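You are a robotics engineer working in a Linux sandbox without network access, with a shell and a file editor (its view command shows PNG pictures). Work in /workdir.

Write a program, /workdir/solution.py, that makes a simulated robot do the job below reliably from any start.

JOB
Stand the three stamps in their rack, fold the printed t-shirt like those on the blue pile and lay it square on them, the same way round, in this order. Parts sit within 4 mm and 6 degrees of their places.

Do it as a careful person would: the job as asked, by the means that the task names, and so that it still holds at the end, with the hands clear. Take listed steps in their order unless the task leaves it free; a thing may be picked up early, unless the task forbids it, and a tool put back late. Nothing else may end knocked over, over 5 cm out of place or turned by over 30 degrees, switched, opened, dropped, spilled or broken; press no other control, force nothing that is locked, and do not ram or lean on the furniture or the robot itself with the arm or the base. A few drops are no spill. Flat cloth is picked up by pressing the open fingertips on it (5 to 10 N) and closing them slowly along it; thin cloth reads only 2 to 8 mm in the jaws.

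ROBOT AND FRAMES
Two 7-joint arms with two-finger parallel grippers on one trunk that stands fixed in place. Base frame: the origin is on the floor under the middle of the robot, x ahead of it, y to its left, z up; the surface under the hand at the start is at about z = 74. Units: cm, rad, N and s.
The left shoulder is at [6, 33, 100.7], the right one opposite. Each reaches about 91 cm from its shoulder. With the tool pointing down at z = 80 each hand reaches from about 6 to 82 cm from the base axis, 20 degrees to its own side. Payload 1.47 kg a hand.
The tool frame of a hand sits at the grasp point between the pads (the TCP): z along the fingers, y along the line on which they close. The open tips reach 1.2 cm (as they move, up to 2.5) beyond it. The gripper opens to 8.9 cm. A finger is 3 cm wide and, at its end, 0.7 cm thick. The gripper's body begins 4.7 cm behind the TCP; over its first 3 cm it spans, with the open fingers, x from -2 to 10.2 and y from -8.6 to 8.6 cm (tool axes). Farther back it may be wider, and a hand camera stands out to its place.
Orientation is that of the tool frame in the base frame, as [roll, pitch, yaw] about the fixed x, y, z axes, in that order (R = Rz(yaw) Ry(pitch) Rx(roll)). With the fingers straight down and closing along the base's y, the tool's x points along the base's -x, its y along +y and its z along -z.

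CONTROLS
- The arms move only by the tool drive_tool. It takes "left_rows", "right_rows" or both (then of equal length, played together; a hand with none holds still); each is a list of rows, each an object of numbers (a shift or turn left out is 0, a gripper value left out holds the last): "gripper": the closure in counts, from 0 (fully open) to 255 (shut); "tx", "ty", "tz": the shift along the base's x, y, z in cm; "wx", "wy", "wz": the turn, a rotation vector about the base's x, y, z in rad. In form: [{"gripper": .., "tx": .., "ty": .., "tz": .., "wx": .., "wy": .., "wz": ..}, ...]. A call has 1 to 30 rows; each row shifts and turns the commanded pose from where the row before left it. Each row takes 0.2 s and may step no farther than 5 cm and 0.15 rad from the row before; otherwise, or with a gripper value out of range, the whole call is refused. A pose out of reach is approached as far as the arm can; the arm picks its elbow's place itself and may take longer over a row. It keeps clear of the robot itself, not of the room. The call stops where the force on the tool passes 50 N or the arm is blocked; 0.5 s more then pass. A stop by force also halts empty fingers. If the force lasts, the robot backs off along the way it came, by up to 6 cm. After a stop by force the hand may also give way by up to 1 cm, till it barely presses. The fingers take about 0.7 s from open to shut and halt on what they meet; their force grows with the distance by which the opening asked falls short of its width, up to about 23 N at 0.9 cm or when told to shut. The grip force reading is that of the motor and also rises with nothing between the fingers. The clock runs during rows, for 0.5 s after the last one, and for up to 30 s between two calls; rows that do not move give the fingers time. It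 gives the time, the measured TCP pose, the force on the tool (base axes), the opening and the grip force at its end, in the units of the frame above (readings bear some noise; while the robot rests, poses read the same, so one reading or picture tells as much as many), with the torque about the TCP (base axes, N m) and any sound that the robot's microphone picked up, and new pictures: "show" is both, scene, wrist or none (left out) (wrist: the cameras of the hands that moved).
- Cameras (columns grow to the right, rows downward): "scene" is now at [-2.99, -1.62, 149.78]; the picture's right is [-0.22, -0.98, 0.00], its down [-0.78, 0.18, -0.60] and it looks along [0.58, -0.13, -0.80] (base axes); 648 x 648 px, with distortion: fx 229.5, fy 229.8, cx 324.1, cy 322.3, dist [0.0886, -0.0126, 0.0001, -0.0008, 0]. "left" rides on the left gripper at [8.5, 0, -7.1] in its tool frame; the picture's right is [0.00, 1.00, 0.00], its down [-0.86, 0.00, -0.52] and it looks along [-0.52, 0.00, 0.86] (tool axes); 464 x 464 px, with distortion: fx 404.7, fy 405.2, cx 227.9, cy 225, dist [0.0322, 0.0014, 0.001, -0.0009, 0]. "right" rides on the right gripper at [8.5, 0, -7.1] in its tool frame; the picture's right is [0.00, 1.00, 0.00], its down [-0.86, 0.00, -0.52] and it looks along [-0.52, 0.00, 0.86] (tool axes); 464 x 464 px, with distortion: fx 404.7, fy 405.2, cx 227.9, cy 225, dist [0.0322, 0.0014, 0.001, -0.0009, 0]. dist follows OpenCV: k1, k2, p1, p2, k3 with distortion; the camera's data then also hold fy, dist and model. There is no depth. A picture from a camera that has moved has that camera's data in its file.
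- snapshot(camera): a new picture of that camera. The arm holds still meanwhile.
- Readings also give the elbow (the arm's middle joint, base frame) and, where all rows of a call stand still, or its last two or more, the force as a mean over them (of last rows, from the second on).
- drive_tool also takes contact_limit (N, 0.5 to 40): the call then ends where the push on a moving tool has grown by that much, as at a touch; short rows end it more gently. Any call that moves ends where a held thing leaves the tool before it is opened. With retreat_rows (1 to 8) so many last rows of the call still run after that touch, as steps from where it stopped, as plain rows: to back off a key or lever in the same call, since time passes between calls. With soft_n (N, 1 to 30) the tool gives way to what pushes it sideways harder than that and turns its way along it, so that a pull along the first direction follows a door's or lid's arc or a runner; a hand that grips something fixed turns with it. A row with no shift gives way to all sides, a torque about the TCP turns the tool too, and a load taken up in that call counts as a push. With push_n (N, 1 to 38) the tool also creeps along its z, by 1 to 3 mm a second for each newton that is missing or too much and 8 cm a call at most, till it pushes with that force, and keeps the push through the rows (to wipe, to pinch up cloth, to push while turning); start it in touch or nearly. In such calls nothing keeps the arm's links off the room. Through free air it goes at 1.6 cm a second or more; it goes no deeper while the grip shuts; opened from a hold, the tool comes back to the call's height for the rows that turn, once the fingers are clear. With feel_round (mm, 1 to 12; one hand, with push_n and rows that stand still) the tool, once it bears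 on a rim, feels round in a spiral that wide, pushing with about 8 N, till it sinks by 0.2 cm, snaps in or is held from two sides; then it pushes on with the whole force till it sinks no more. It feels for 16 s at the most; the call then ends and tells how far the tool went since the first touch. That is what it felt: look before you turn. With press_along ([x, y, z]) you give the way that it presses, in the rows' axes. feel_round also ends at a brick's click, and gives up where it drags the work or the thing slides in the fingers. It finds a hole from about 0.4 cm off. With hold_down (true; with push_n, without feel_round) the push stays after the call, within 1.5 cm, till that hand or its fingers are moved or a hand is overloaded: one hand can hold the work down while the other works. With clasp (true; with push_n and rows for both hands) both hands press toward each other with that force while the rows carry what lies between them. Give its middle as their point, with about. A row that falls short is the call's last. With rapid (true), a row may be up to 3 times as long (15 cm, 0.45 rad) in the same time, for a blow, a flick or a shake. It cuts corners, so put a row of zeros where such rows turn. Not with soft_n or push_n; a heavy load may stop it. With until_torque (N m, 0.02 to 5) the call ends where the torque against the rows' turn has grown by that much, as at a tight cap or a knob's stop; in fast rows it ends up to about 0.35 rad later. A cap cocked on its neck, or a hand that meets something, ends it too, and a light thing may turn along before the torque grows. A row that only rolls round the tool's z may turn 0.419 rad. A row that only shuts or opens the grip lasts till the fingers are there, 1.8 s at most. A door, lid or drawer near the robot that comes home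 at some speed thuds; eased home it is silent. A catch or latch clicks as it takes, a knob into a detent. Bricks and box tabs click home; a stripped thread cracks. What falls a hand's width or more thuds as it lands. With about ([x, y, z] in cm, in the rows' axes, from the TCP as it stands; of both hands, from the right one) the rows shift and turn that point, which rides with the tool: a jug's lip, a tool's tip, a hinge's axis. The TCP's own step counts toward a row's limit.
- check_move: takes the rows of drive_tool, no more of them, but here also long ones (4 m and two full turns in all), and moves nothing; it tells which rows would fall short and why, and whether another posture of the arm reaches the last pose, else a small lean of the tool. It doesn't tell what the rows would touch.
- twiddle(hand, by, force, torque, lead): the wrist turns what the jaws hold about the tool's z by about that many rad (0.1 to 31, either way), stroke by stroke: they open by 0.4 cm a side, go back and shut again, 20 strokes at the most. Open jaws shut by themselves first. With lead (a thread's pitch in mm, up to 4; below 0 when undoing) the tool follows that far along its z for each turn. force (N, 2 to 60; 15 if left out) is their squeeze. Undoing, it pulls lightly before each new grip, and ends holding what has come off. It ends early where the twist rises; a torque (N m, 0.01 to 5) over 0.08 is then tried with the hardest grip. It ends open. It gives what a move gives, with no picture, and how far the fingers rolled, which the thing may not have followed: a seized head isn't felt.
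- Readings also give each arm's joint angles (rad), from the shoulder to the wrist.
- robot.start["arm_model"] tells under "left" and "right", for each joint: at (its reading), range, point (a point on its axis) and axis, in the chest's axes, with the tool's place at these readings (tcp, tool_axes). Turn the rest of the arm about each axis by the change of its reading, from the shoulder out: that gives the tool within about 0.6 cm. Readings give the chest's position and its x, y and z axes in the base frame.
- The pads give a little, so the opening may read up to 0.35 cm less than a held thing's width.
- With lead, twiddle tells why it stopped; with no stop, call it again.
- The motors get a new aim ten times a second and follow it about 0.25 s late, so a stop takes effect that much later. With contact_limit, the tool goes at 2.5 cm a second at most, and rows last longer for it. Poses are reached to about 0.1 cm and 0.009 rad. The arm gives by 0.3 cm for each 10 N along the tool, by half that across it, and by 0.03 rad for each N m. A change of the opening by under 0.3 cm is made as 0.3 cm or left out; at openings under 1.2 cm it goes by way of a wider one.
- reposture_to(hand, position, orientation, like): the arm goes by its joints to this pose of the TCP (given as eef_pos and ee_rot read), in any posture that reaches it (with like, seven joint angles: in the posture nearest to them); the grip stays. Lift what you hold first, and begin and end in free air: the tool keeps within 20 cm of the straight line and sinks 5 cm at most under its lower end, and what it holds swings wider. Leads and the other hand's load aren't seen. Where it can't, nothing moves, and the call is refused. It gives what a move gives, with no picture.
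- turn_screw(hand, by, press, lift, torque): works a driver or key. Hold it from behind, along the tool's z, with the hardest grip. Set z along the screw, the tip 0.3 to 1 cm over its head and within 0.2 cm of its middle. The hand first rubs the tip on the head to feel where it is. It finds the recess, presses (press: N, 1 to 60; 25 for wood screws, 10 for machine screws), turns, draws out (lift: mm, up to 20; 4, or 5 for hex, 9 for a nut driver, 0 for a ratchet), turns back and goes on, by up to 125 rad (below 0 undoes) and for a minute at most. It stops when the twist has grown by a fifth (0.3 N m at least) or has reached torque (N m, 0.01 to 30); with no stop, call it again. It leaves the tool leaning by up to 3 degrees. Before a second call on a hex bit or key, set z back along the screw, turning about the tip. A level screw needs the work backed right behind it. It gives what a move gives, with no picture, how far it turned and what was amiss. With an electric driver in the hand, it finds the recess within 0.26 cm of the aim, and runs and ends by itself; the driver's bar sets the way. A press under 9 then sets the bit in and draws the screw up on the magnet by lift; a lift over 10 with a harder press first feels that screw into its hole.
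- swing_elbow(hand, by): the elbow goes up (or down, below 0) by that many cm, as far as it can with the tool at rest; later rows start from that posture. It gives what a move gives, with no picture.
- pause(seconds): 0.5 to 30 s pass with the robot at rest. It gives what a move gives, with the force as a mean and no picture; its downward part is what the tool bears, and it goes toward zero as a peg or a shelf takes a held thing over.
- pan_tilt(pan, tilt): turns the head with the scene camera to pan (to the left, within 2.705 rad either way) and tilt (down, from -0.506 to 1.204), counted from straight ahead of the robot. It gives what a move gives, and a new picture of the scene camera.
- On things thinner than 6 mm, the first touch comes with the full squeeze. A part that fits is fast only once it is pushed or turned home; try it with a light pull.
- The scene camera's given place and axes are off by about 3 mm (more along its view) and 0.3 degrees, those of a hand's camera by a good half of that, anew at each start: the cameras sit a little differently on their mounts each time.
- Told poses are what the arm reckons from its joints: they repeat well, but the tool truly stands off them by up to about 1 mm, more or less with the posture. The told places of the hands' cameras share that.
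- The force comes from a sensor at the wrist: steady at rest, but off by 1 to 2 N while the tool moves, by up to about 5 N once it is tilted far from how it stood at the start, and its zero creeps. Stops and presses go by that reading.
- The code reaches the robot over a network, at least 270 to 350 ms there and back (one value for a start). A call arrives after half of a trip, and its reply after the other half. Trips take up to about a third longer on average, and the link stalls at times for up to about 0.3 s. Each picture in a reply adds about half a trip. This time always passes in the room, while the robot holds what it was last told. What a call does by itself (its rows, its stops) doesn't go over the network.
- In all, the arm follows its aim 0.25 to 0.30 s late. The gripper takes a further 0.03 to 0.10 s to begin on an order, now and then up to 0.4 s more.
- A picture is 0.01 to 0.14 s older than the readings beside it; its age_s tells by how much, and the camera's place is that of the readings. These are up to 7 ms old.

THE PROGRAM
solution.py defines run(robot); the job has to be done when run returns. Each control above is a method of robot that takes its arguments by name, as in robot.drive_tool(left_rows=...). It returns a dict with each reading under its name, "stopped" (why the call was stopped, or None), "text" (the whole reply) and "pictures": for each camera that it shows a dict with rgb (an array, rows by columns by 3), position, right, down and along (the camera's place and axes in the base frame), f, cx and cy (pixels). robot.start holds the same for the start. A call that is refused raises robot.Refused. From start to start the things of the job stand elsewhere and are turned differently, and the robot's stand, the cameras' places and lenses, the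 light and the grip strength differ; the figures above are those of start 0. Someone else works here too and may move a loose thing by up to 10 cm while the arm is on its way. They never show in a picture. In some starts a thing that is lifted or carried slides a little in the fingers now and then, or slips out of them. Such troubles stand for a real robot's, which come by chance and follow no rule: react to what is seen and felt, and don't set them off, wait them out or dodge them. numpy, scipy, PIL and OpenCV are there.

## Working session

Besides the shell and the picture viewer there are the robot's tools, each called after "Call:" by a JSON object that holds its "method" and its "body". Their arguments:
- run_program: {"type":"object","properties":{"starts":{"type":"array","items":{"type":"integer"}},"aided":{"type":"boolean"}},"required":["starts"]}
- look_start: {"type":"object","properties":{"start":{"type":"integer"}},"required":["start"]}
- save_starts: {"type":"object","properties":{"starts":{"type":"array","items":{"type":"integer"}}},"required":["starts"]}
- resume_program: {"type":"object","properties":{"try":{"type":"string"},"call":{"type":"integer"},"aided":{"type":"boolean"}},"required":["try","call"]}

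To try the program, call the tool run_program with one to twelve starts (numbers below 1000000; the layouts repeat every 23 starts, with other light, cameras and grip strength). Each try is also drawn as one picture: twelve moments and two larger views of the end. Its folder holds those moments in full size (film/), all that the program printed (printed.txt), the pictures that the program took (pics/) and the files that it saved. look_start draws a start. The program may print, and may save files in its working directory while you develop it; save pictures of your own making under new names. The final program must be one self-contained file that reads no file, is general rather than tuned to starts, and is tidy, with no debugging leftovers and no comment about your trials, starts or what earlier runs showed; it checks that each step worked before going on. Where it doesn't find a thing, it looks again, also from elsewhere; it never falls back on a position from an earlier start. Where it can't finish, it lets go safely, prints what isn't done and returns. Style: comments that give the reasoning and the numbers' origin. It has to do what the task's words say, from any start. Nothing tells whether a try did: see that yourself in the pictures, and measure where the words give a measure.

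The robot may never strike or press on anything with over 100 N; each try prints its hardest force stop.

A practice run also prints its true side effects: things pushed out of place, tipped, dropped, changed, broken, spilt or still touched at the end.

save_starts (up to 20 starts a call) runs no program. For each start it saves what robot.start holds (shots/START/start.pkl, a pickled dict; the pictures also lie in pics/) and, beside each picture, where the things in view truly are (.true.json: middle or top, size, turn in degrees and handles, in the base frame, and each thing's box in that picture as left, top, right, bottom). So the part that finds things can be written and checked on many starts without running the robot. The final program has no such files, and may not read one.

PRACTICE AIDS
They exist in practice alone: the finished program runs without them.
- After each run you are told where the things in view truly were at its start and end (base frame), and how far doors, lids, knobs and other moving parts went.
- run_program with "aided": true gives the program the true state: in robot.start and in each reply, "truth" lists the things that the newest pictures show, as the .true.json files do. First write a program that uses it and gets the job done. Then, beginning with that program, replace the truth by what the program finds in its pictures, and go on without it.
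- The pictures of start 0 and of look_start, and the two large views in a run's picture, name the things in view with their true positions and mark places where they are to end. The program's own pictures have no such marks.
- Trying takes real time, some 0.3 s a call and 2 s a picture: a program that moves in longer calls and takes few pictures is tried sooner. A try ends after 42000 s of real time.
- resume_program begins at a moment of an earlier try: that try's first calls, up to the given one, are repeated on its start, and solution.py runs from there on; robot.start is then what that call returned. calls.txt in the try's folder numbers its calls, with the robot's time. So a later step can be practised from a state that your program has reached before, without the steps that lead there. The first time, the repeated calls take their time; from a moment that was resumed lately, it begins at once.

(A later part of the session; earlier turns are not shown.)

View /workdir/dev/a.png

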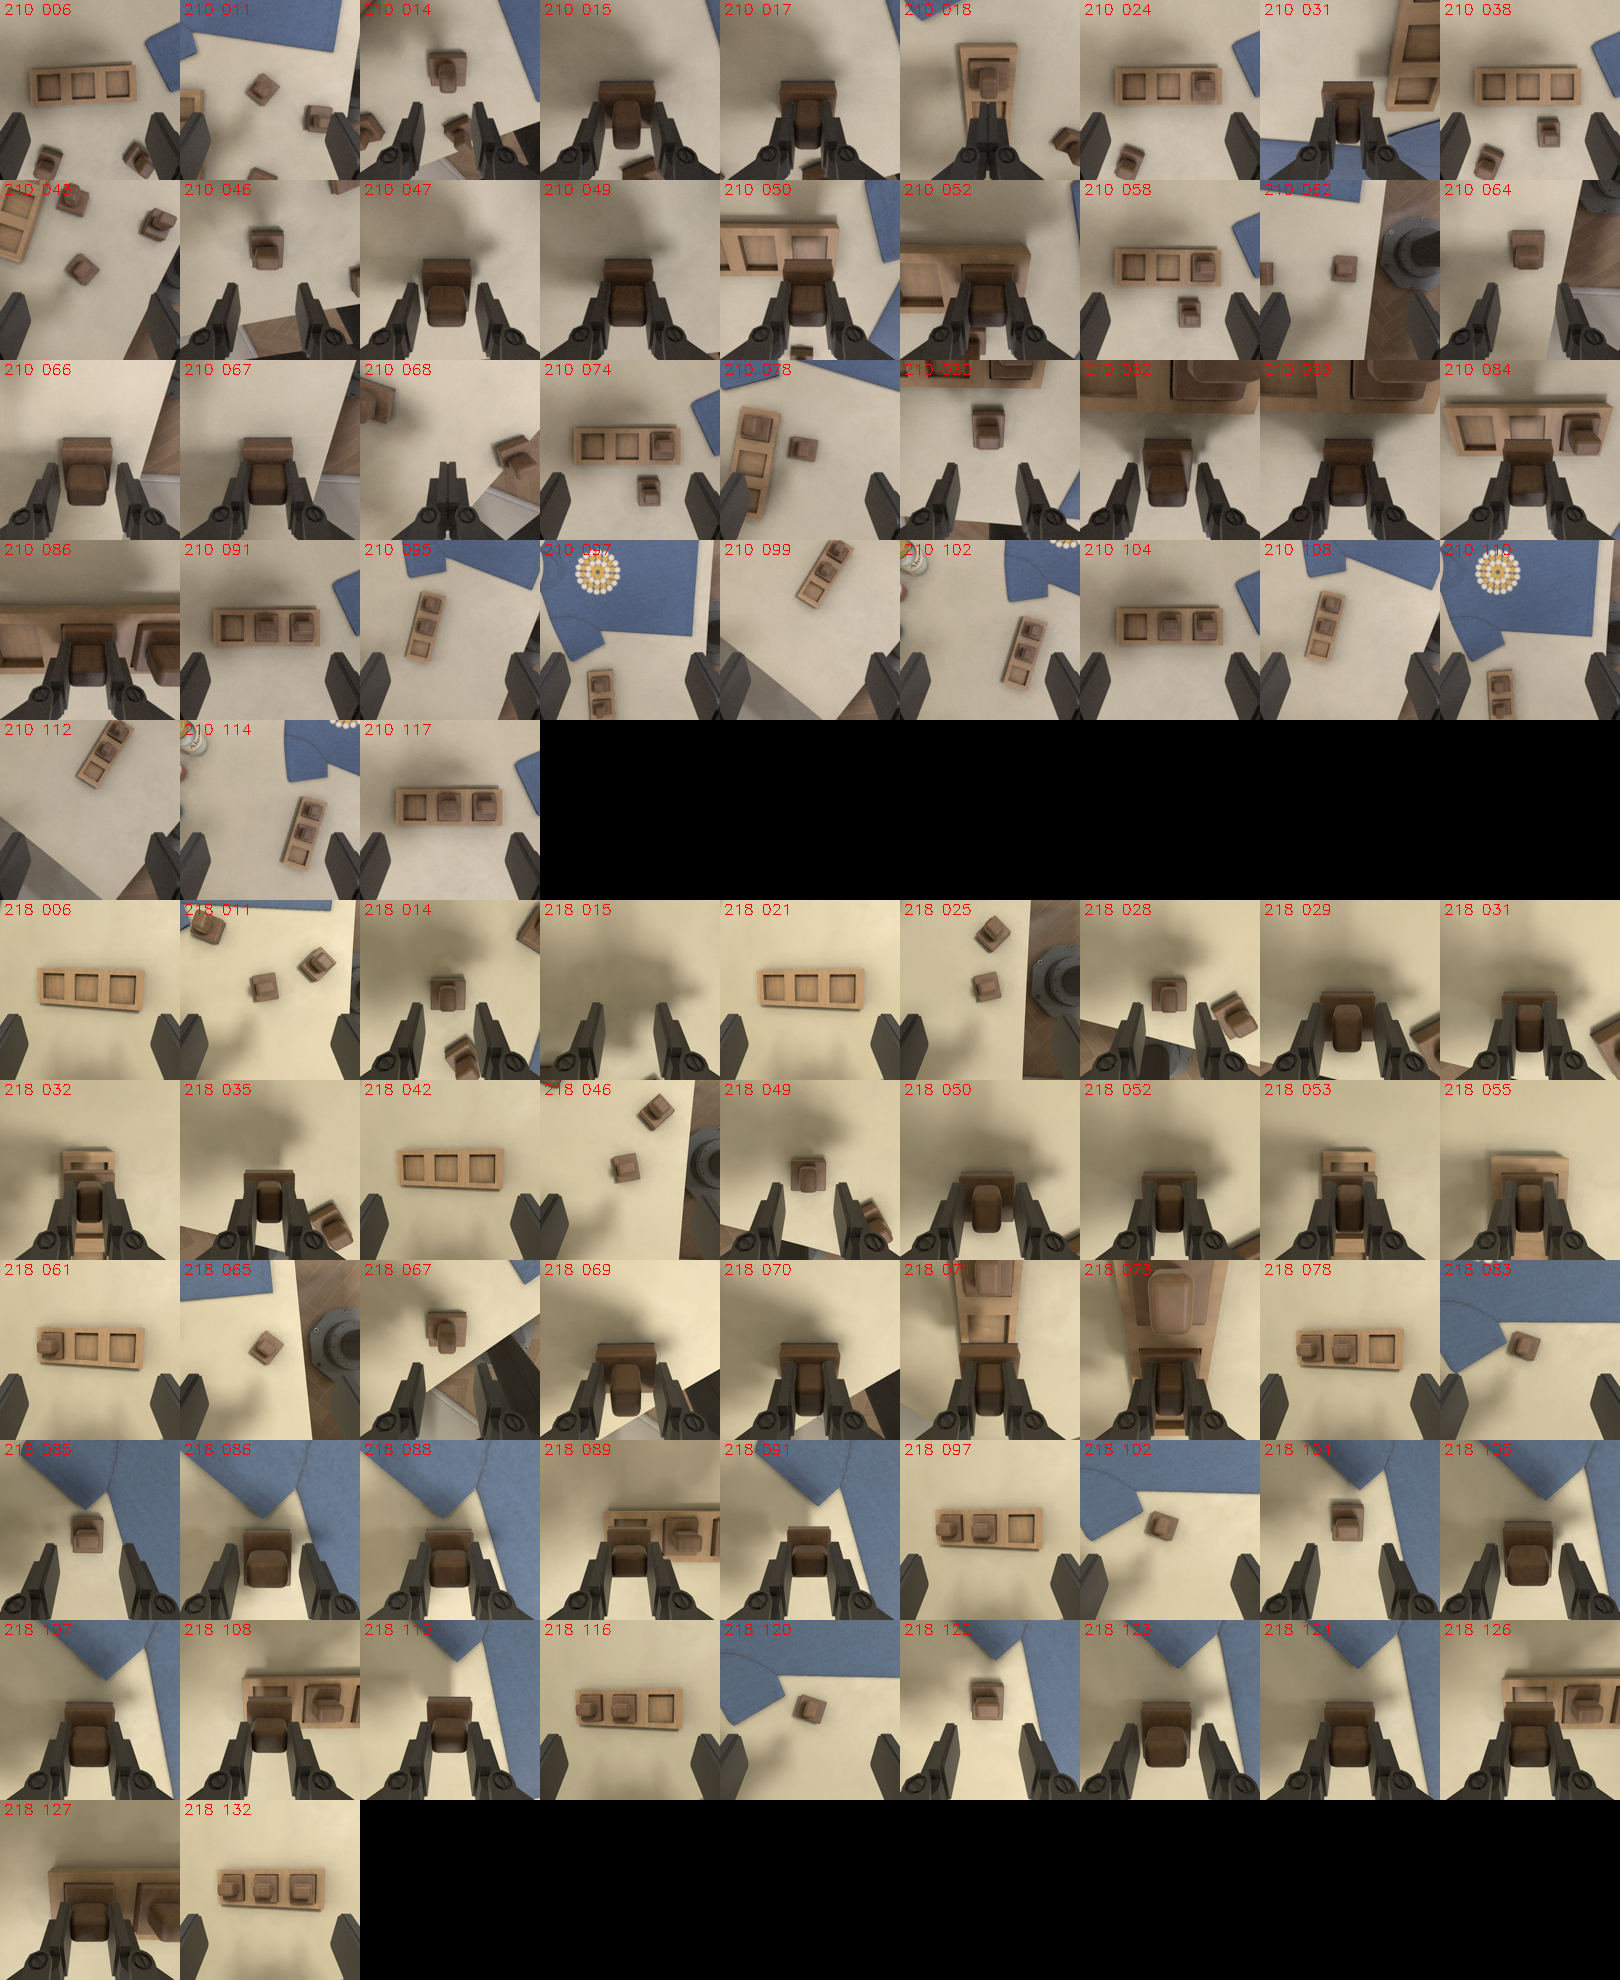

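```bash
cd /workdir/dev && cat p2_stamps.py
```

```text
# ----------------------------------------------------------------------- seeing stamps

# Sizes as close hand pictures show them, as boxes (half x, half y, bottom, top) in each
# thing's own axes, whose origin is the middle of its underside.
STAMP_BLOCK = (2.3, 2.0, 0.0, 1.6)
STAMP_HANDLE = (1.0, 1.4, 1.6, 4.6)
STAMP_SHAPE = [box_corners(*STAMP_BLOCK), box_corners(*STAMP_HANDLE)]
# Its edges (half x, half y, height, corner): the block's are rounded by about 1.5 mm and the
# handle's by 4 mm, so they show a little inside the boxes.
STAMP_RINGS = ((2.25, 1.95, 0.03, 0.25), (2.26, 1.96, 1.55, 0.25), (0.92, 1.32, 4.45, 0.45))
RACK = (3.3, 9.6, 0.0, 2.0)
RACK_SHAPE = [box_corners(*RACK)]
POCKET = (2.4, 2.1, 0.0, 1.0)  # so a stamp has 1 mm of play on each side
POCKET_FLOORS = ((0, -6.2, 1.0), (0, 0, 1.0), (0, 6.2, 1.0))
RIM = TABLE + RACK[3]


def pockets_of(rack):
    return [Place(*floor, rack.yaw) for floor in rack.to_base(POCKET_FLOORS)]


def fallen_shape(turn, tilt):
    """The wood that shows of a fallen stamp whose handle points along the place's x. Its face
    is rubber, which leaves the handle and the upper side of the block."""
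    block, handle = ((corners - (0, 0, STAMP_BLOCK[3])) @ spin([0, 0, turn]) @ spin([0, -tilt, 0])
                     for corners in STAMP_SHAPE)
    upper_side = block[np.argsort(block[:, 2])[4:]]
    return [corners - (0, 0, block[:, 2].min()) for corners in (upper_side, handle)]


def match_outline(plan, evidence, shape, near, within, turns=180):
    """Search turns and places up to `within` from `near` for where a wooden thing's outline
    fits best. `evidence` is 1 on wood, -1 off it and 0 where that is not known. Gives the
    place and the share of the thing's area that agrees, less any wood just around it."""
    best = (None, -1.0)
    allowed = np.linalg.norm(plan.points[..., :2] - near[:2], axis=-1) <= within
    centre = np.round((near - plan.corner)[:2] * plan.scale).astype(int)
    for yaw in range(0, turns, 5):
        inside = plan.silhouette(Place(*plan.to_base(centre)[:2], near[2], yaw), shape)
        around = plan.grown(inside, 1.0)
        left, top, width, height = cv2.boundingRect(around.astype(np.uint8))
        window = np.s_[top:top + height, left:left + width]
        anchor = (int(centre[0] - left), int(centre[1] - top))
        agrees, spills = (cv2.filter2D(image, -1, mask[window].astype(np.float32), anchor=anchor,
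                                       borderType=cv2.BORDER_CONSTANT)
                          for image, mask in ((evidence, inside),
                                              (np.maximum(evidence, 0), around & ~inside)))
        score = np.where(allowed, (agrees - spills) / inside.sum(), -1)
        cell = np.unravel_index(score.argmax(), score.shape)
        if score[cell] > best[1]:
            best = (Place(*plan.points[cell][:2], near[2], yaw), score[cell])
    return best


def evidence_of_wood(plan, table):
    """The floor is wooden too, so nothing is known where it is the background."""
    known = plan.seen & table.holds(plan.picture.onto_level(plan.points, TABLE))
    return (known * (2.0 * plan.wood() - 1)).astype(np.float32)


def ring(half_x, half_y, z, trim):
    """Edge marks every 1.5 mm along a level rectangle's sides, leaving out `trim` at each
    corner. A mark is two points close together, which give its place and direction."""
    marks = []
    for side in (-1, 1):
        marks += [[(side * half_x, y, z), (side * half_x, y + 0.05, z)]
                  for y in np.arange(trim - half_y, half_y - trim, 0.15)]
        marks += [[(x, side * half_y, z), (x + 0.05, side * half_y, z)]
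                  for x in np.arange(trim - half_x, half_x - trim, 0.15)]
    return np.array(marks)


def hidden_by(picture, points, place, box, margin):
    """Which points have the box, grown by `margin`, between them and the camera."""
    eye = place.to_own(picture.origin)
    rays = place.to_own(points) - eye
    corners = box_corners(*box)
    hits = (np.stack([corners[0] - margin, corners[-1] + margin])[:, None] - eye) / (rays + 1e-9)
    enters, leaves = hits.min(axis=0).max(axis=1), hits.max(axis=0).min(axis=1)
    return (enters < leaves) & (enters < 1)


def stamp_marks(picture, stamp):
    """The stamp's edges that the camera sees."""
    marks = stamp.to_base(np.concatenate([ring(*sizes) for sizes in STAMP_RINGS]))
    return marks[~hidden_by(picture, marks[:, 0], stamp, STAMP_BLOCK, -0.07)
                 & ~hidden_by(picture, marks[:, 0], stamp, STAMP_HANDLE, -0.2)]


def rack_marks(picture, rack, stamps=()):
    """The rack's edges that the camera sees: its top and foot, the pockets' rims and floors."""
    marks = rack.to_base(np.concatenate([ring(*RACK[:2], z, 0.15) for z in RACK[2:]]))
    marks = [marks[~hidden_by(picture, marks[:, 0], rack, RACK, -0.01)]]
    for pocket in pockets_of(rack):
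        floor, rim = (pocket.to_base(ring(*POCKET[:2], z, 0.15)) for z in POCKET[2:])
        at_rim = pocket.to_own(picture.onto_level(floor[:, 0], rim[0, 0, 2]))
        marks += [rim, floor[(np.abs(at_rim[:, :2]) < POCKET[:2]).all(axis=1)]]
    marks = np.concatenate(marks)
    for stamp, box in product(stamps, (STAMP_BLOCK, STAMP_HANDLE)):
        marks = marks[~hidden_by(picture, marks[:, 0], stamp, box, 0.25)]
    return marks


def fit_edges(picture, place, marks, slack, turn_slack=0.0):
    """Shift a thing by up to `slack` and turn it by up to `turn_slack` until its edge marks lie
    on the picture's edges. Gives the new place and the edges' mean strength there (0 to 1)."""
    marks = marks[sample(picture.clear, picture.project(marks[:, 0])) > 0.99]
    if len(marks) < 20:
        return place, 0.0
    along = np.diff(picture.project(marks), axis=1)[:, 0]
    along /= np.linalg.norm(along, axis=1, keepdims=True)
    own = place.to_own(marks[:, 0])
    # A first grid of 1.5 pixels cannot step over an edge; two finer ones follow.
    step = 1.5 * np.linalg.norm(place.pos - picture.origin) / picture.focal[0]
    turn_step = np.degrees(step / np.abs(own[:, :2]).max())
    counts = int(np.ceil(slack / step)), int(np.ceil(turn_slack / turn_step))
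    for _ in range(3):
        shifts, turns = (size * np.arange(-count, count + 1)
                         for size, count in zip((step, turn_step), counts))
        shifts = np.array(list(product(shifts, shifts, [0])))
        trials = []
        for turn in turns:
            turned = place._replace(yaw=place.yaw + turn)
            pixels = picture.project(turned.to_base(own) + shifts[:, None])
            strengths = picture.edge_strength(pixels, along).mean(axis=1)
            trials.append((strengths.max(), turned.shifted(shifts[strengths.argmax()])))
        strength, place = max(trials)
        step, turn_step, counts = step / 3, turn_step / 3, (2, 2 if turn_slack else 0)
    return place, strength


def fit_stamp(picture, stamp, slack, turn_slack=0.0):
    return fit_edges(picture, stamp, stamp_marks(picture, stamp), slack, turn_slack)


def spot_rack(picture, table, near, within):
    """The rack's rough place, or None."""
    plan = Plan(picture, (*near[:2], RIM), within + 14, 2 if within > 20 else 4)
    rack, score = match_outline(plan, evidence_of_wood(plan, table), RACK_SHAPE,
                                np.array([*near[:2], TABLE]), within)
    return rack if score > 0.45 else None


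def spot_loose_stamps(picture, table, rack, seated):
    """Rough places of stamp-sized pieces of wood outside the rack, the clearest first."""
    plan = Plan(picture, (60, 0, RIM), 65, 3)
    light = plan.of(picture.light)
    # The shirts' print is as red as wood, but much lighter than a stamp (0.9 under the table).
    wood = evidence_of_wood(plan, table) > 0
    wood &= ndimage.gaussian_filter(light, 1) < np.median(light[plan.bare()]) - 0.45
    wood &= ~plan.grown(plan.silhouette(rack, RACK_SHAPE), 1.0)
    for pocket in seated:
        wood &= ~plan.grown(plan.silhouette(pocket, STAMP_SHAPE), 1.0)
    # Jars stand along the wall, beyond any reach with the fingers down.
    wood &= np.abs(flat(plan.points - SHOULDER["left"])) < 84
    depth = ndimage.gaussian_filter(ndimage.distance_transform_edt(wood) / plan.scale, 1.0)
    spots = []
    # A standing stamp is 2 cm deep, a fallen one 1 cm, and less if its face hides its handle.
    while depth.max() > 0.55 and len(spots) < 5:
        spots.append(plan.points[np.unravel_index(depth.argmax(), depth.shape)])
        depth[np.linalg.norm(plan.points - spots[-1], axis=-1) < 3.8] = 0
    return spots


def spot_stamp(picture, table, rack, near):
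    """The place of the stamp at about `near` (None if there is none) and whether it stands."""
    plan, near = Plan(picture, (*near[:2], RIM), 10, 8), np.array([*near[:2], TABLE])
    evidence = evidence_of_wood(plan, table)
    evidence *= ~plan.grown(plan.silhouette(rack, RACK_SHAPE), 0.3)
    stamp, outline = match_outline(plan, evidence, STAMP_SHAPE, near, 3.0)
    stamp, edges = max((fit_stamp(picture, stamp._replace(yaw=stamp.yaw + turn), 0.3, 6)
                        for turn in (0, 90)), key=lambda fit: fit[1])
    note('spot_stamp', stamp, outline, edges)  #DEV
    if min(outline, edges) > 0.56:  # a fallen stamp shares about half of either at most
        return stamp, True
    # It rests on one of the block's sides, or on an edge of the block and one of the handle.
    stamp, outline = max((match_outline(plan, evidence, fallen_shape(*lie), near, 3.0, 360)
                          for lie in ((0, 90), (0, 115), (90, 102))), key=lambda fit: fit[1])
    note('fallen', stamp, outline)  #DEV
    return (stamp if outline > 0.35 else None), False


def spot_change(before, after):
    """The middle of a stamp-sized change on the rack between two (picture, rack) pairs, or None.
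    Both were taken from the same place over the rack, so the hand's shadow cancels."""
    grid = np.stack(np.meshgrid(np.arange(-7, 7, 0.2), np.arange(-13, 13, 0.2), [3.0]), -1)[:, :, 0]
    change, seen = 0, 1
    for sign, (picture, rack) in zip((-1, 1), (before, after)):
        pixels = picture.project(rack.to_base(grid))
        change += sign * sample(picture.light, pixels)
        seen *= sample(picture.clear, pixels) > 0.99
    changed = seen * (np.abs(change - np.median(change)) > 0.15)
    share = ndimage.gaussian_filter(changed.astype(float), 7)  # 1.4 cm
    share *= (np.abs(grid[..., :2]) < RACK[:2]).all(axis=-1)
    middle = after[1].to_base(grid[np.unravel_index(share.argmax(), share.shape)])
    note('on rack', share.max(), middle)  #DEV
    return middle if share.max() > 0.62 else None  # a stamp fills 0.7 of that blur


def holds_stamp(picture, pocket):
    """A seated stamp shows its handle's top; the grain of an empty floor scores half that."""
    top = pocket.to_base(ring(*STAMP_RINGS[-1]))
    return fit_edges(picture, pocket, top, 0.1)[1] > 0.34


# ---------------------------------------------------------------------- placing stamps

class StampJob:
    """Puts the stamps into the rack with the left hand, on whose side they stand."""

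    HAND = "left"
    CARRY = 7.6  # a carried stamp's height: 2 cm over the handles of those in the rack

    def __init__(self, arms, table):
        self.arms, self.table = arms, table
        self.rack = None
        self.filled = []  # indices of the pockets that hold a stamp
        # A picture of the rack with only seated stamps on it, the rack's place and their number.
        self.tidy_view = None

    @property
    def seated(self):
        return [pockets_of(self.rack)[index] for index in self.filled]

    def run(self):
        """Each round looks at how things stand, and then does one thing about it."""
        in_vain = 0
        for rounds_left in range(23, -1, -1):  # a stamp that drops may take four more rounds
            stray = self.inspect_rack()
            if len(self.filled) == 3:
                return
            if rounds_left == 0 or in_vain == 2:
                break
            if stray is not None and self.take_off_rack(stray):
                continue
            stamp, stands = self.find_stamp(rounds_left)
            if stands:
                self.transfer(stamp)
            elif stamp is not None:
                self.stand_up(stamp)
            else:
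                in_vain += 1
        raise Trouble(f"only {len(self.filled)} of the stamps are in the rack")

    def overviews(self):
        """Pictures to search in: first the head's, then the hand's from several places."""
        self.arms.park(self.HAND)
        yield self.arms.picture("scene")
        for back, right in ((22, 35), (22, 55), (22, 18), (40, 35)):
            point = np.array([self.table.front + back, self.table.left - right, TABLE])
            yield self.look_at(point, 45)

    def look_at(self, point, distance, across=None):
        """`across` is the yaw of a thing whose y axis should run across the picture."""
        yaw = bearing(point - SHOULDER[self.HAND]) + 125  # keeps the wrist off its ends
        if across is not None:
            yaw += wrap(across - yaw, 180)
        return self.arms.look_down(self.HAND, point, distance, yaw)

    def rack_guesses(self):
        if self.rack is not None:
            yield self.rack
        for picture in self.overviews():
            rack = spot_rack(picture, self.table, (60, 15), 50)
            if rack is not None:
                yield rack

    def inspect_rack(self):
        """Measure the rack from close above and check the stamps that were put in it. Gives the
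        spot where one has dropped onto it, or None."""
        self.arms.open_wide(self.HAND)
        for guess in self.rack_guesses():
            picture = self.look_at(guess.pos, 30, across=guess.yaw)
            rack = spot_rack(picture, self.table, guess, 3.0)
            if rack is None:
                continue
            rack = rack._replace(yaw=guess.yaw + wrap(rack.yaw - guess.yaw, 180))
            stamps = [pockets_of(rack)[index] for index in self.filled]
            rack, fit = fit_edges(picture, rack, rack_marks(picture, rack, stamps), 0.7, 4)
            note('rack', rack, fit)  #DEV
            if fit > 0.4:
                self.rack = rack
                if self.tidy_view is None:
                    self.filled = list(range(3))
                sure = [index for index, pocket in zip(self.filled, self.seated)
                        if holds_stamp(picture, pocket)]
                if self.tidy_view is None or len(sure) > self.tidy_view[2]:
                    self.tidy_view = picture, rack, len(sure)
                self.filled = sure
                return spot_change(self.tidy_view[:2], (picture, rack))
        raise Trouble("the rack was not found")

    def find_stamp(self, turn):
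        """A loose stamp (or None) and whether it stands. One may be in the way of the wide grip
        on a fallen one, so those that stand come first, and the fallen ones take turns."""
        for overview in self.overviews():
< truncated lines 300-317 >
... + 1.1 * np.cos(np.radians(lean)))
        return Waypoint(middle - (tip_length(0) - 1.1) * rot[:, 2], rot)

    def choose_grip(self, stamp, pocket):
        """The grip that reaches both stamp and pocket with the least lean and turning, or None.
        A far place is reached by leaning, and the stamp stays upright if both leans are alike."""
        options = []
        for turn, flip, lean in product(range(0, 360, 90), (0, 180), (0, -12, 12, -22, 20, -35)):
            ends = (self.grip_on(stamp, turn, lean), self.grip_on(pocket, turn + flip, lean))
            rolls = [wrist_roll(self.HAND, way) for way in ends]
            need = max(stretch(self.HAND, raised(way, height))
                       for way in ends for height in (0, self.CARRY))
            if need < MAX_STRETCH and max(np.abs(rolls)) < 150:
                cost = 5 * abs(lean) + abs(rolls[0] - rolls[1]) + 0.3 * max(np.abs(rolls))
                options.append((cost, turn, flip, lean))
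        return min(options)[1:] if options else None

    def transfer(self, stamp):
        """One go at bringing a stamp to a pocket. The caller looks at what came of it."""
        # The farthest pocket first: a leaning hand then has no stamp beneath it.
        index = max((index for index in range(3) if index not in self.filled), key=lambda index:
                    np.linalg.norm(pockets_of(self.rack)[index].pos - SHOULDER[self.HAND]))
        grip = self.choose_grip(stamp, pockets_of(self.rack)[index])
        if grip is None:
            self.bring_near(stamp)
            return
        turn, flip, lean = grip
        note('grip', index, turn, flip, lean)  #DEV
        handle = 2 * STAMP_HANDLE[1 if turn % 180 == 0 else 0]
        held = self.pick(stamp, turn, lean, handle)
        if held and self.insert(held, index, turn + flip, lean):
            self.filled.append(index)
        elif held and held.is_held():
            self.set_down(self.grip_on(stamp, turn, lean))
        self.let_go()

    def let_go(self):
        opening = min(self.arms.opening(self.HAND) + 1.4, FULL_OPENING)
        now = self.arms.pose(self.HAND)._replace(opening=opening)
        self.arms.move(self.HAND, now, now, now, raised(now, 4, step=2), raised(now, 12))

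    def rehandle(self, grip, wish):
        """Come down on a fallen stamp with the fingers wide, and set it down with the hand's
        pose near to `wish`. False if they shut on nothing."""
        arms, opening = self.arms, 7.5
        arms.travel(self.HAND, drawn_in(self.HAND, raised(grip, 12)._replace(opening=opening)))
        if not arms.move(self.HAND, raised(grip, 6), grip, contact_limit=4):
            # The tips have landed on something, and would jam on it as they reach out in shutting.
            room = tip_length(0) - tip_length(opening) + 0.2
            arms.move(self.HAND, raised(arms.pose(self.HAND), room))
        # The fingers shut slowly and the hand gives way, in case a tip rides up a sloping side.
        widths = [*np.arange(opening, 1, -0.5), 0, 0]
        shut = arms.move(self.HAND, *[arms.pose(self.HAND)._replace(opening=width)
                                      for width in widths], soft_n=4)
        caught = shut and 1.5 < arms.opening(self.HAND) < opening - 0.5
        if caught:
            self.set_down(wish)
        self.let_go()
        return caught

    def easiest_grip(self, place, turns):
        """The grip at one of `turns` that the arm reaches with the least lean."""
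        grips = [self.grip_on(place, turn, lean)
                 for lean, turn in product((0, -15, 15, -30, 25, -45), turns)]
        return first_in_reach(self.HAND, [grip for grip in grips
                                          if abs(wrist_roll(self.HAND, grip)) < 120], spare=1)

    def stand_up(self, stamp):
        """Take a fallen stamp by the sides of its block and tip it back by 80 degrees, from
        where it settles on its face. The camera lets the hand lean 25 degrees to its side."""
        middle = stamp.to_base((0, 0, 2.1))
        grip, tipped = (Waypoint(middle - 1.2 * rot[:, 2], rot)
                        for rot in (tool(stamp.yaw + 180, lean) for lean in (25, -55)))
        if abs(wrist_roll(self.HAND, grip)) < 140 and stretch(self.HAND, grip) < MAX_STRETCH:
            self.rehandle(grip, tipped)
        else:
            # 1.2 cm lower than on a standing stamp, the tips are 9 mm over the table.
            self.bring_near(stamp.shifted((0, 0, -1.2)))

    def bring_near(self, stamp):
        """Put a stamp where the next round can deal with it: across the arm's line, and 58 cm
        from the shoulder at most, which leaves the wrist 11 cm for leaning."""
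        grip = self.easiest_grip(stamp, (0, 180, 90, 270))
        outward = (stamp.pos - SHOULDER[self.HAND]) * (1, 1, 0)
        nearer = grip.pos + min(0, 58 / np.linalg.norm(outward) - 1) * outward
        wishes = [Waypoint(nearer, spin([0, 0, bearing(outward) + side - stamp.yaw]) @ grip.rot)
                  for side in (-90, 90)]
        self.rehandle(grip, min(wishes, key=lambda way: abs(
            wrist_roll(self.HAND, way) - wrist_roll(self.HAND, grip) / 2)))

    def take_off_rack(self, spot):
        """Bring a stamp that has dropped onto the rack back to the table, however it lies. The
        fingers shut across the rack, clear of the stamps in it. False if they catch nothing."""
        # Tips that slip over the edge of a block would wedge on its top. Set as for a stamp on
        # the rim, they take any standing one by its handle, and a lying one by half its block.
        grip = self.easiest_grip(Place(*spot[:2], RIM, self.rack.yaw), (-90, 90))
        return self.rehandle(grip, raised(grip, TABLE - RIM))

    def pick(self, stamp, turn, lean, handle):
        """Shut the fingers on the handle. Gives the held stamp, or None if it is not there."""
        arms, opening = self.arms, handle + 1.8
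        arms.travel(self.HAND, drawn_in(self.HAND, raised(self.grip_on(stamp, turn, lean), 11)))
        above = raised(self.grip_on(stamp, turn, lean), self.CARRY, step=1.5)
        arms.move(self.HAND, above._replace(opening=opening), above, show="wrist")
        # The rack will be seen from this same height, so the camera's own error cancels.
        stamp, fit = fit_stamp(arms.picture(self.HAND), stamp, 0.6, 4)
        note('pick', stamp, fit)  #DEV
        if fit < 0.42:
            return None
        grip = self.grip_on(stamp, turn, lean)
        if not arms.move(self.HAND, raised(grip, 3.5), grip, contact_limit=5, show="wrist"):
            return None
        # Someone may have moved it meanwhile.
        if fit_stamp(arms.picture(self.HAND), stamp, 0.2)[1] < 0.35:
            return None
        arms.move(self.HAND, *[arms.pose(self.HAND)._replace(opening=width)
                               for width in (handle + 0.6, handle - 0.2, 0, 0)], show="wrist")
        if abs(arms.opening(self.HAND) - handle) > 0.35:
            return None
        # Shutting has moved the stamp to the middle between the fingers, and only that way.
        picture, across = arms.picture(self.HAND), grip.rot[:, 1]
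        centred, _ = fit_stamp(picture, stamp, 0.5)
        return HeldStamp(arms, self.HAND, picture,
                         stamp.shifted((centred.pos - stamp.pos) @ across * across))

    def carry_to(self, goal):
        """Carry at a level by rows, turning the way round that the wrist allows."""
        start = self.arms.pose(self.HAND)
        turn = bearing(goal.rot[:, 1]) - bearing(start.rot[:, 1])
        by_wrist = MIRROR[self.HAND] * (wrist_roll(self.HAND, start) - wrist_roll(self.HAND, goal))
        turn = by_wrist + wrap(turn - by_wrist)
        lifted = raised(start, goal.pos[2] - start.pos[2], step=1.5)
        path = [Waypoint(lifted.pos + share * (goal.pos - lifted.pos),
                         spin([0, 0, share * turn]) @ start.rot, step=2.5)
                for share in (1 / 3, 2 / 3, 1)]
        if dev_drop(self, lifted, path): return False  #DEV
        return self.arms.move(self.HAND, lifted, *path, goal, goal, show="wrist")

    def insert(self, held, index, turn, lean):
        """Bring the held stamp down into a pocket. False if it is not seated."""
        arms = self.arms
        # Of the four corners to lead with, first those that the arm reaches best.
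        corners = sorted(product((-1, 1), (-1, 1), [0]), key=lambda corner: stretch(
            self.HAND, self.way_in(self.grip_on(pockets_of(self.rack)[index], turn, lean),
                                   pockets_of(self.rack)[index], corner)[0]))
        # A slide is allowed for while the fingers still have over half of the handle, which
        # saves two carries. In the first go the stamp may slide while tilted, and so get askew.
        for corner, most_slide in zip(corners, (0.8, 0.15)):
            pockets = pockets_of(self.rack)
            above = self.grip_on(pockets[index]._replace(z=TABLE + self.CARRY), turn, lean)
            arrived = self.carry_to(above)
            picture = arms.picture(self.HAND)
            if not arrived or not held.is_held() or held.measure_slide(picture) > most_slide:
                return False
            marks = rack_marks(picture, self.rack, [held.place()] + self.seated)
            marks = marks[np.linalg.norm(marks[:, 0] - pockets[index].pos, axis=1) < 8]
            pocket, fit = fit_edges(picture, pockets[index], marks, 0.8)
            note('pocket', pocket.pos - pockets[index].pos, fit)  #DEV
            if fit < 0.42:
                return False
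            arms.move(self.HAND, *self.way_in(held.pose_for(pocket), pocket, corner),
                      contact_limit=6, show="wrist")
            if not held.is_held():
                return False
            held.measure_slide(arms.picture(self.HAND))
            note('down', held.place().z - pocket.z, corner)  #DEV
            if abs(held.place().z - pocket.z) < 0.35:
                return True
        return False

    @staticmethod
    def way_in(seated, pocket, corner):
        """The hand's path to its pose `seated`. The play is no more than the arm's own error,
        so the stamp goes in corner first: tilted, it dips that corner in well clear of the
        walls, slides it into the pocket's corner, comes upright about it and sinks."""
        pivot = pocket.to_base(np.multiply(corner, STAMP_BLOCK[:3]))
        axis = np.cross((0, 0, 1), spin([0, 0, pocket.yaw]) @ corner)

        def way(slope, from_walls, depth, step):
            turn = spin(slope * axis)
            target = pocket.to_base(np.multiply(corner, np.subtract(POCKET[:3], from_walls))
                                    + (0, 0, POCKET[3] - depth))
            return Waypoint(target + turn @ (seated.pos - pivot), turn @ seated.rot, step=step)

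        # With a slope of 9 degrees and that corner 3.5 mm deep, the other corners stay 2.5 mm
        # over the rim. Each waypoint comes twice, as the arm would cut the corners otherwise.
        ways = (way(9, 0.55, -0.5, 1.5), way(9, 0.55, 0.35, 0.4), way(9, -0.05, 0.35, 0.3),
                way(0, -0.03, 0.35, 0.25), way(0, 0.02, 1.4, 0.25))
        return [way for way in ways for _ in range(2)]

    def set_down(self, wish):
        """Lower the held stamp until it touches, with the hand's pose as near to `wish` as bare
        table and the arm allow. A leaning hand needs room under its body too, and a stamp that
        drops at the next lift should land well away from the table's front and left edges."""
        plan = Plan(self.arms.picture("scene"), (*wish.pos[:2], TABLE), 35, 1)
        bare = plan.bare() & self.table.holds(plan.points)
        low = ~plan.grown(~ndimage.binary_closing(bare | plan.cloth()), 5) * 1.0
        options = [(np.inf, wish)]
        for spot, turn in product(plan.points[~plan.grown(~bare, 5)][::3], range(-180, 180, 30)):
            way = Waypoint(np.array([*spot[:2], wish.pos[2]]), spin([0, 0, turn]) @ wish.rot)
            body = spot - np.outer((7, 14), way.rot[:, 2] * (1, 1, 0))
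            # Under 25 cm of stretch the elbow is bent as far as it goes.
            if (25 < stretch(self.HAND, way) < MAX_STRETCH - 2
                    and abs(wrist_roll(self.HAND, way)) < 120
                    and self.table.holds(spot + (-10, 10, 0))
                    and sample(low, plan.to_cells(body)).all()):
                options.append((np.linalg.norm(way.pos - wish.pos) + 0.1 * abs(turn), way))
        way = min(options, key=lambda option: option[0])[1]
        self.carry_to(raised(way, self.CARRY))
        if self.arms.opening(self.HAND) > 1:  # else it has slipped out on the way
            self.arms.move(self.HAND, raised(way, -0.5, step=0.28), contact_limit=4)


class HeldStamp:
    """A stamp that rides with the hand."""

    def __init__(self, arms, hand, picture, stamp):
        self.arms, self.hand = arms, hand
        pose = arms.pose(hand)
        self.opening = arms.opening(hand)
        self.offset = (stamp.pos - pose.pos) @ pose.rot
        # The flat pads have squared the stamp to the fingers.
        self.turn = 90 * round((stamp.yaw - bearing(pose.rot[:, 1])) / 90)
        self.slide = 0.0
        # Points on the side of the handle that the camera sees, 1 mm out to take in its edges.
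        low, high = STAMP_SHAPE[1][[0, -1]]
        grid = np.stack(np.meshgrid(*np.linspace(low - 0.1, high + 0.1, 41).T), axis=-1)
        points = stamp.to_base(grid.reshape(-1, 3))
        clear = sample(ndimage.minimum_filter(picture.clear, 7), picture.project(points)) > 0.99
        points = points[clear & ~hidden_by(picture, points, stamp, STAMP_HANDLE, 0.09)]
        self.handle = (points - picture.origin) @ picture.axes.T  # the camera rides along too
        self.edges = self.level_edges(picture, 0)

    def level_edges(self, picture, slide):
        points = picture.origin + self.handle @ picture.axes - (0, 0, slide)
        return picture.edge_strength(picture.project(points), np.array([[1.0, 0.0]]))

    def measure_slide(self, picture):
        """How far the stamp has slid down: to where its handle looks as it did when taken."""
        self.slide = max(np.arange(0, 2.4, 0.04), key=lambda slide:
                         np.corrcoef(self.edges, self.level_edges(picture, slide))[0, 1])
        note('slid', self.slide)  #DEV
        return self.slide

    def is_held(self):
        return abs(self.arms.opening(self.hand) - self.opening) < 0.4

    def place(self):
        pose = self.arms.pose(self.hand)
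        return Place(*(pose.pos + pose.rot @ self.offset - (0, 0, self.slide)),
                     bearing(pose.rot[:, 1]) + self.turn)

    def pose_for(self, goal):
        """The hand's pose that has the stamp at `goal`, or half a turn from it."""
        pose, now = self.arms.pose(self.hand), self.place()
        turn = spin([0, 0, wrap(goal.yaw - now.yaw, 180)])
        return Waypoint(goal.pos + turn @ (pose.pos - now.pos), turn @ pose.rot)
```

View /workdir/dev/b.png

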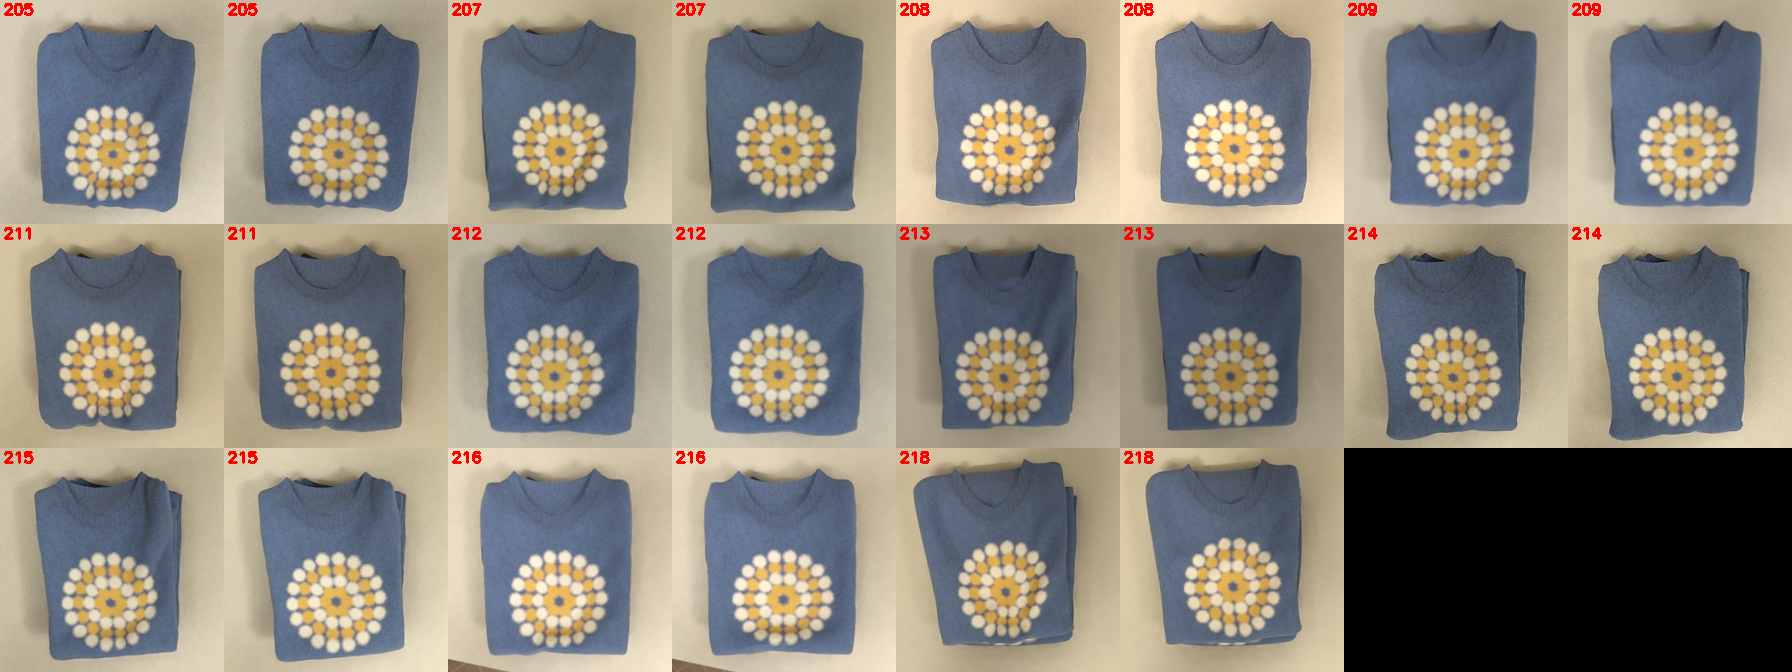

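```bash
cd /workdir/dev && sed -n 296,322p p2_stamps.py; ls ../shots | head -40 | tr '\n' ' '; ls ../shots/0/pics; cat ../shots/0/pics/*scene.true.json | head -c 2500
```

```text
        """A loose stamp (or None) and whether it stands. One may be in the way of the wide grip
        on a fallen one, so those that stand come first, and the fallen ones take turns."""
        for overview in self.overviews():
            fallen = []
            for spot in spot_loose_stamps(overview, self.table, self.rack, self.seated):
                stamp, stands = spot_stamp(self.look_at(spot, 27), self.table, self.rack, spot)
                if stands:
                    return stamp, True
                if stamp is not None:
                    fallen.append(stamp)
            if fallen:
                return fallen[turn % len(fallen)], False
        return None, False

    @staticmethod
    def grip_on(stamp, turn, lean):
        """The hand's pose on a stamp's handle, the lowest corner of the tips 5 mm over the
        block. The fingers shut along the stamp's y at a `turn` of 0 or 180, else along x."""
        rot = tool(stamp.yaw + turn, lean)
        tips = 0.5 + 1.2 * abs(np.sin(np.radians(lean))) + STAMP_BLOCK[3]
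        middle = stamp.pos + (0, 0, tips + 1.1 * np.cos(np.radians(lean)))
        return Waypoint(middle - (tip_length(0) - 1.1) * rot[:, 2], rot)

    def choose_grip(self, stamp, pocket):
        """The grip that reaches both stamp and pocket with the least lean and turning, or None.
        A far place is reached by leaning, and the stamp stays upright if both leans are alike."""
        options = []
0 1 10 1000 1001 1002 1003 1004 1005 1006 1007 1008 1009 1010 1011 1012 1013 1014 1015 1016 1017 1018 1019 1020 1021 1022 1023 1024 1025 1026 1027 1028 1029 1030 1031 1032 1033 1034 1035 1036 000_left.json
000_left.png
000_left.true.json
000_right.json
000_right.png
000_right.true.json
000_scene.json
000_scene.png
000_scene.true.json
{"time_s": 0.0, "things": [{"name": "stamp rack", "centre": [57.5, 13.5, 75.0], "size": [6.6, 19.2, 2.0], "yaw": 180.0, "tilt": 0, "foot_top_z": [74.0, 76.0], "box": [227, 311, 279, 335]}, {"name": "carved stamp", "centre": [41.9, 6.9, 76.3], "size": [4.6, 4.0, 4.6], "yaw": 143.0, "tilt": 0, "foot_top_z": [74.0, 78.6], "box": [265, 345, 282, 361]}, {"name": "carved stamp", "centre": [48.8, 26.9, 76.3], "size": [4.6, 4.0, 4.6], "yaw": -168.0, "tilt": 0, "foot_top_z": [74.0, 78.6], "box": [209, 340, 224, 357]}, {"name": "carved stamp", "centre": [47.8, 16.4, 76.3], "size": [4.6, 4.0, 4.6], "yaw": 112.0, "tilt": 0, "foot_top_z": [74.0, 78.6], "box": [238, 336, 255, 353]}, {"name": "printed t-shirt", "centre": [60.1, -20.0, 74.2], "corners": [[71.6, 5.2, 74.3], [37.0, -3.3, 74.2], [37.0, -36.6, 74.2], [71.6, -45.2, 74.3]], "top_z": 74.8, "own_corners": [[37.0, -3.3, 74.2], [37.0, -36.6, 74.2], [71.6, -45.2, 74.3], [71.6, 5.2, 74.3]], "lies_open": 1.0, "neck": [80.4, -20.0, 74.2], "box": [270, 270, 390, 361]}]}
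```

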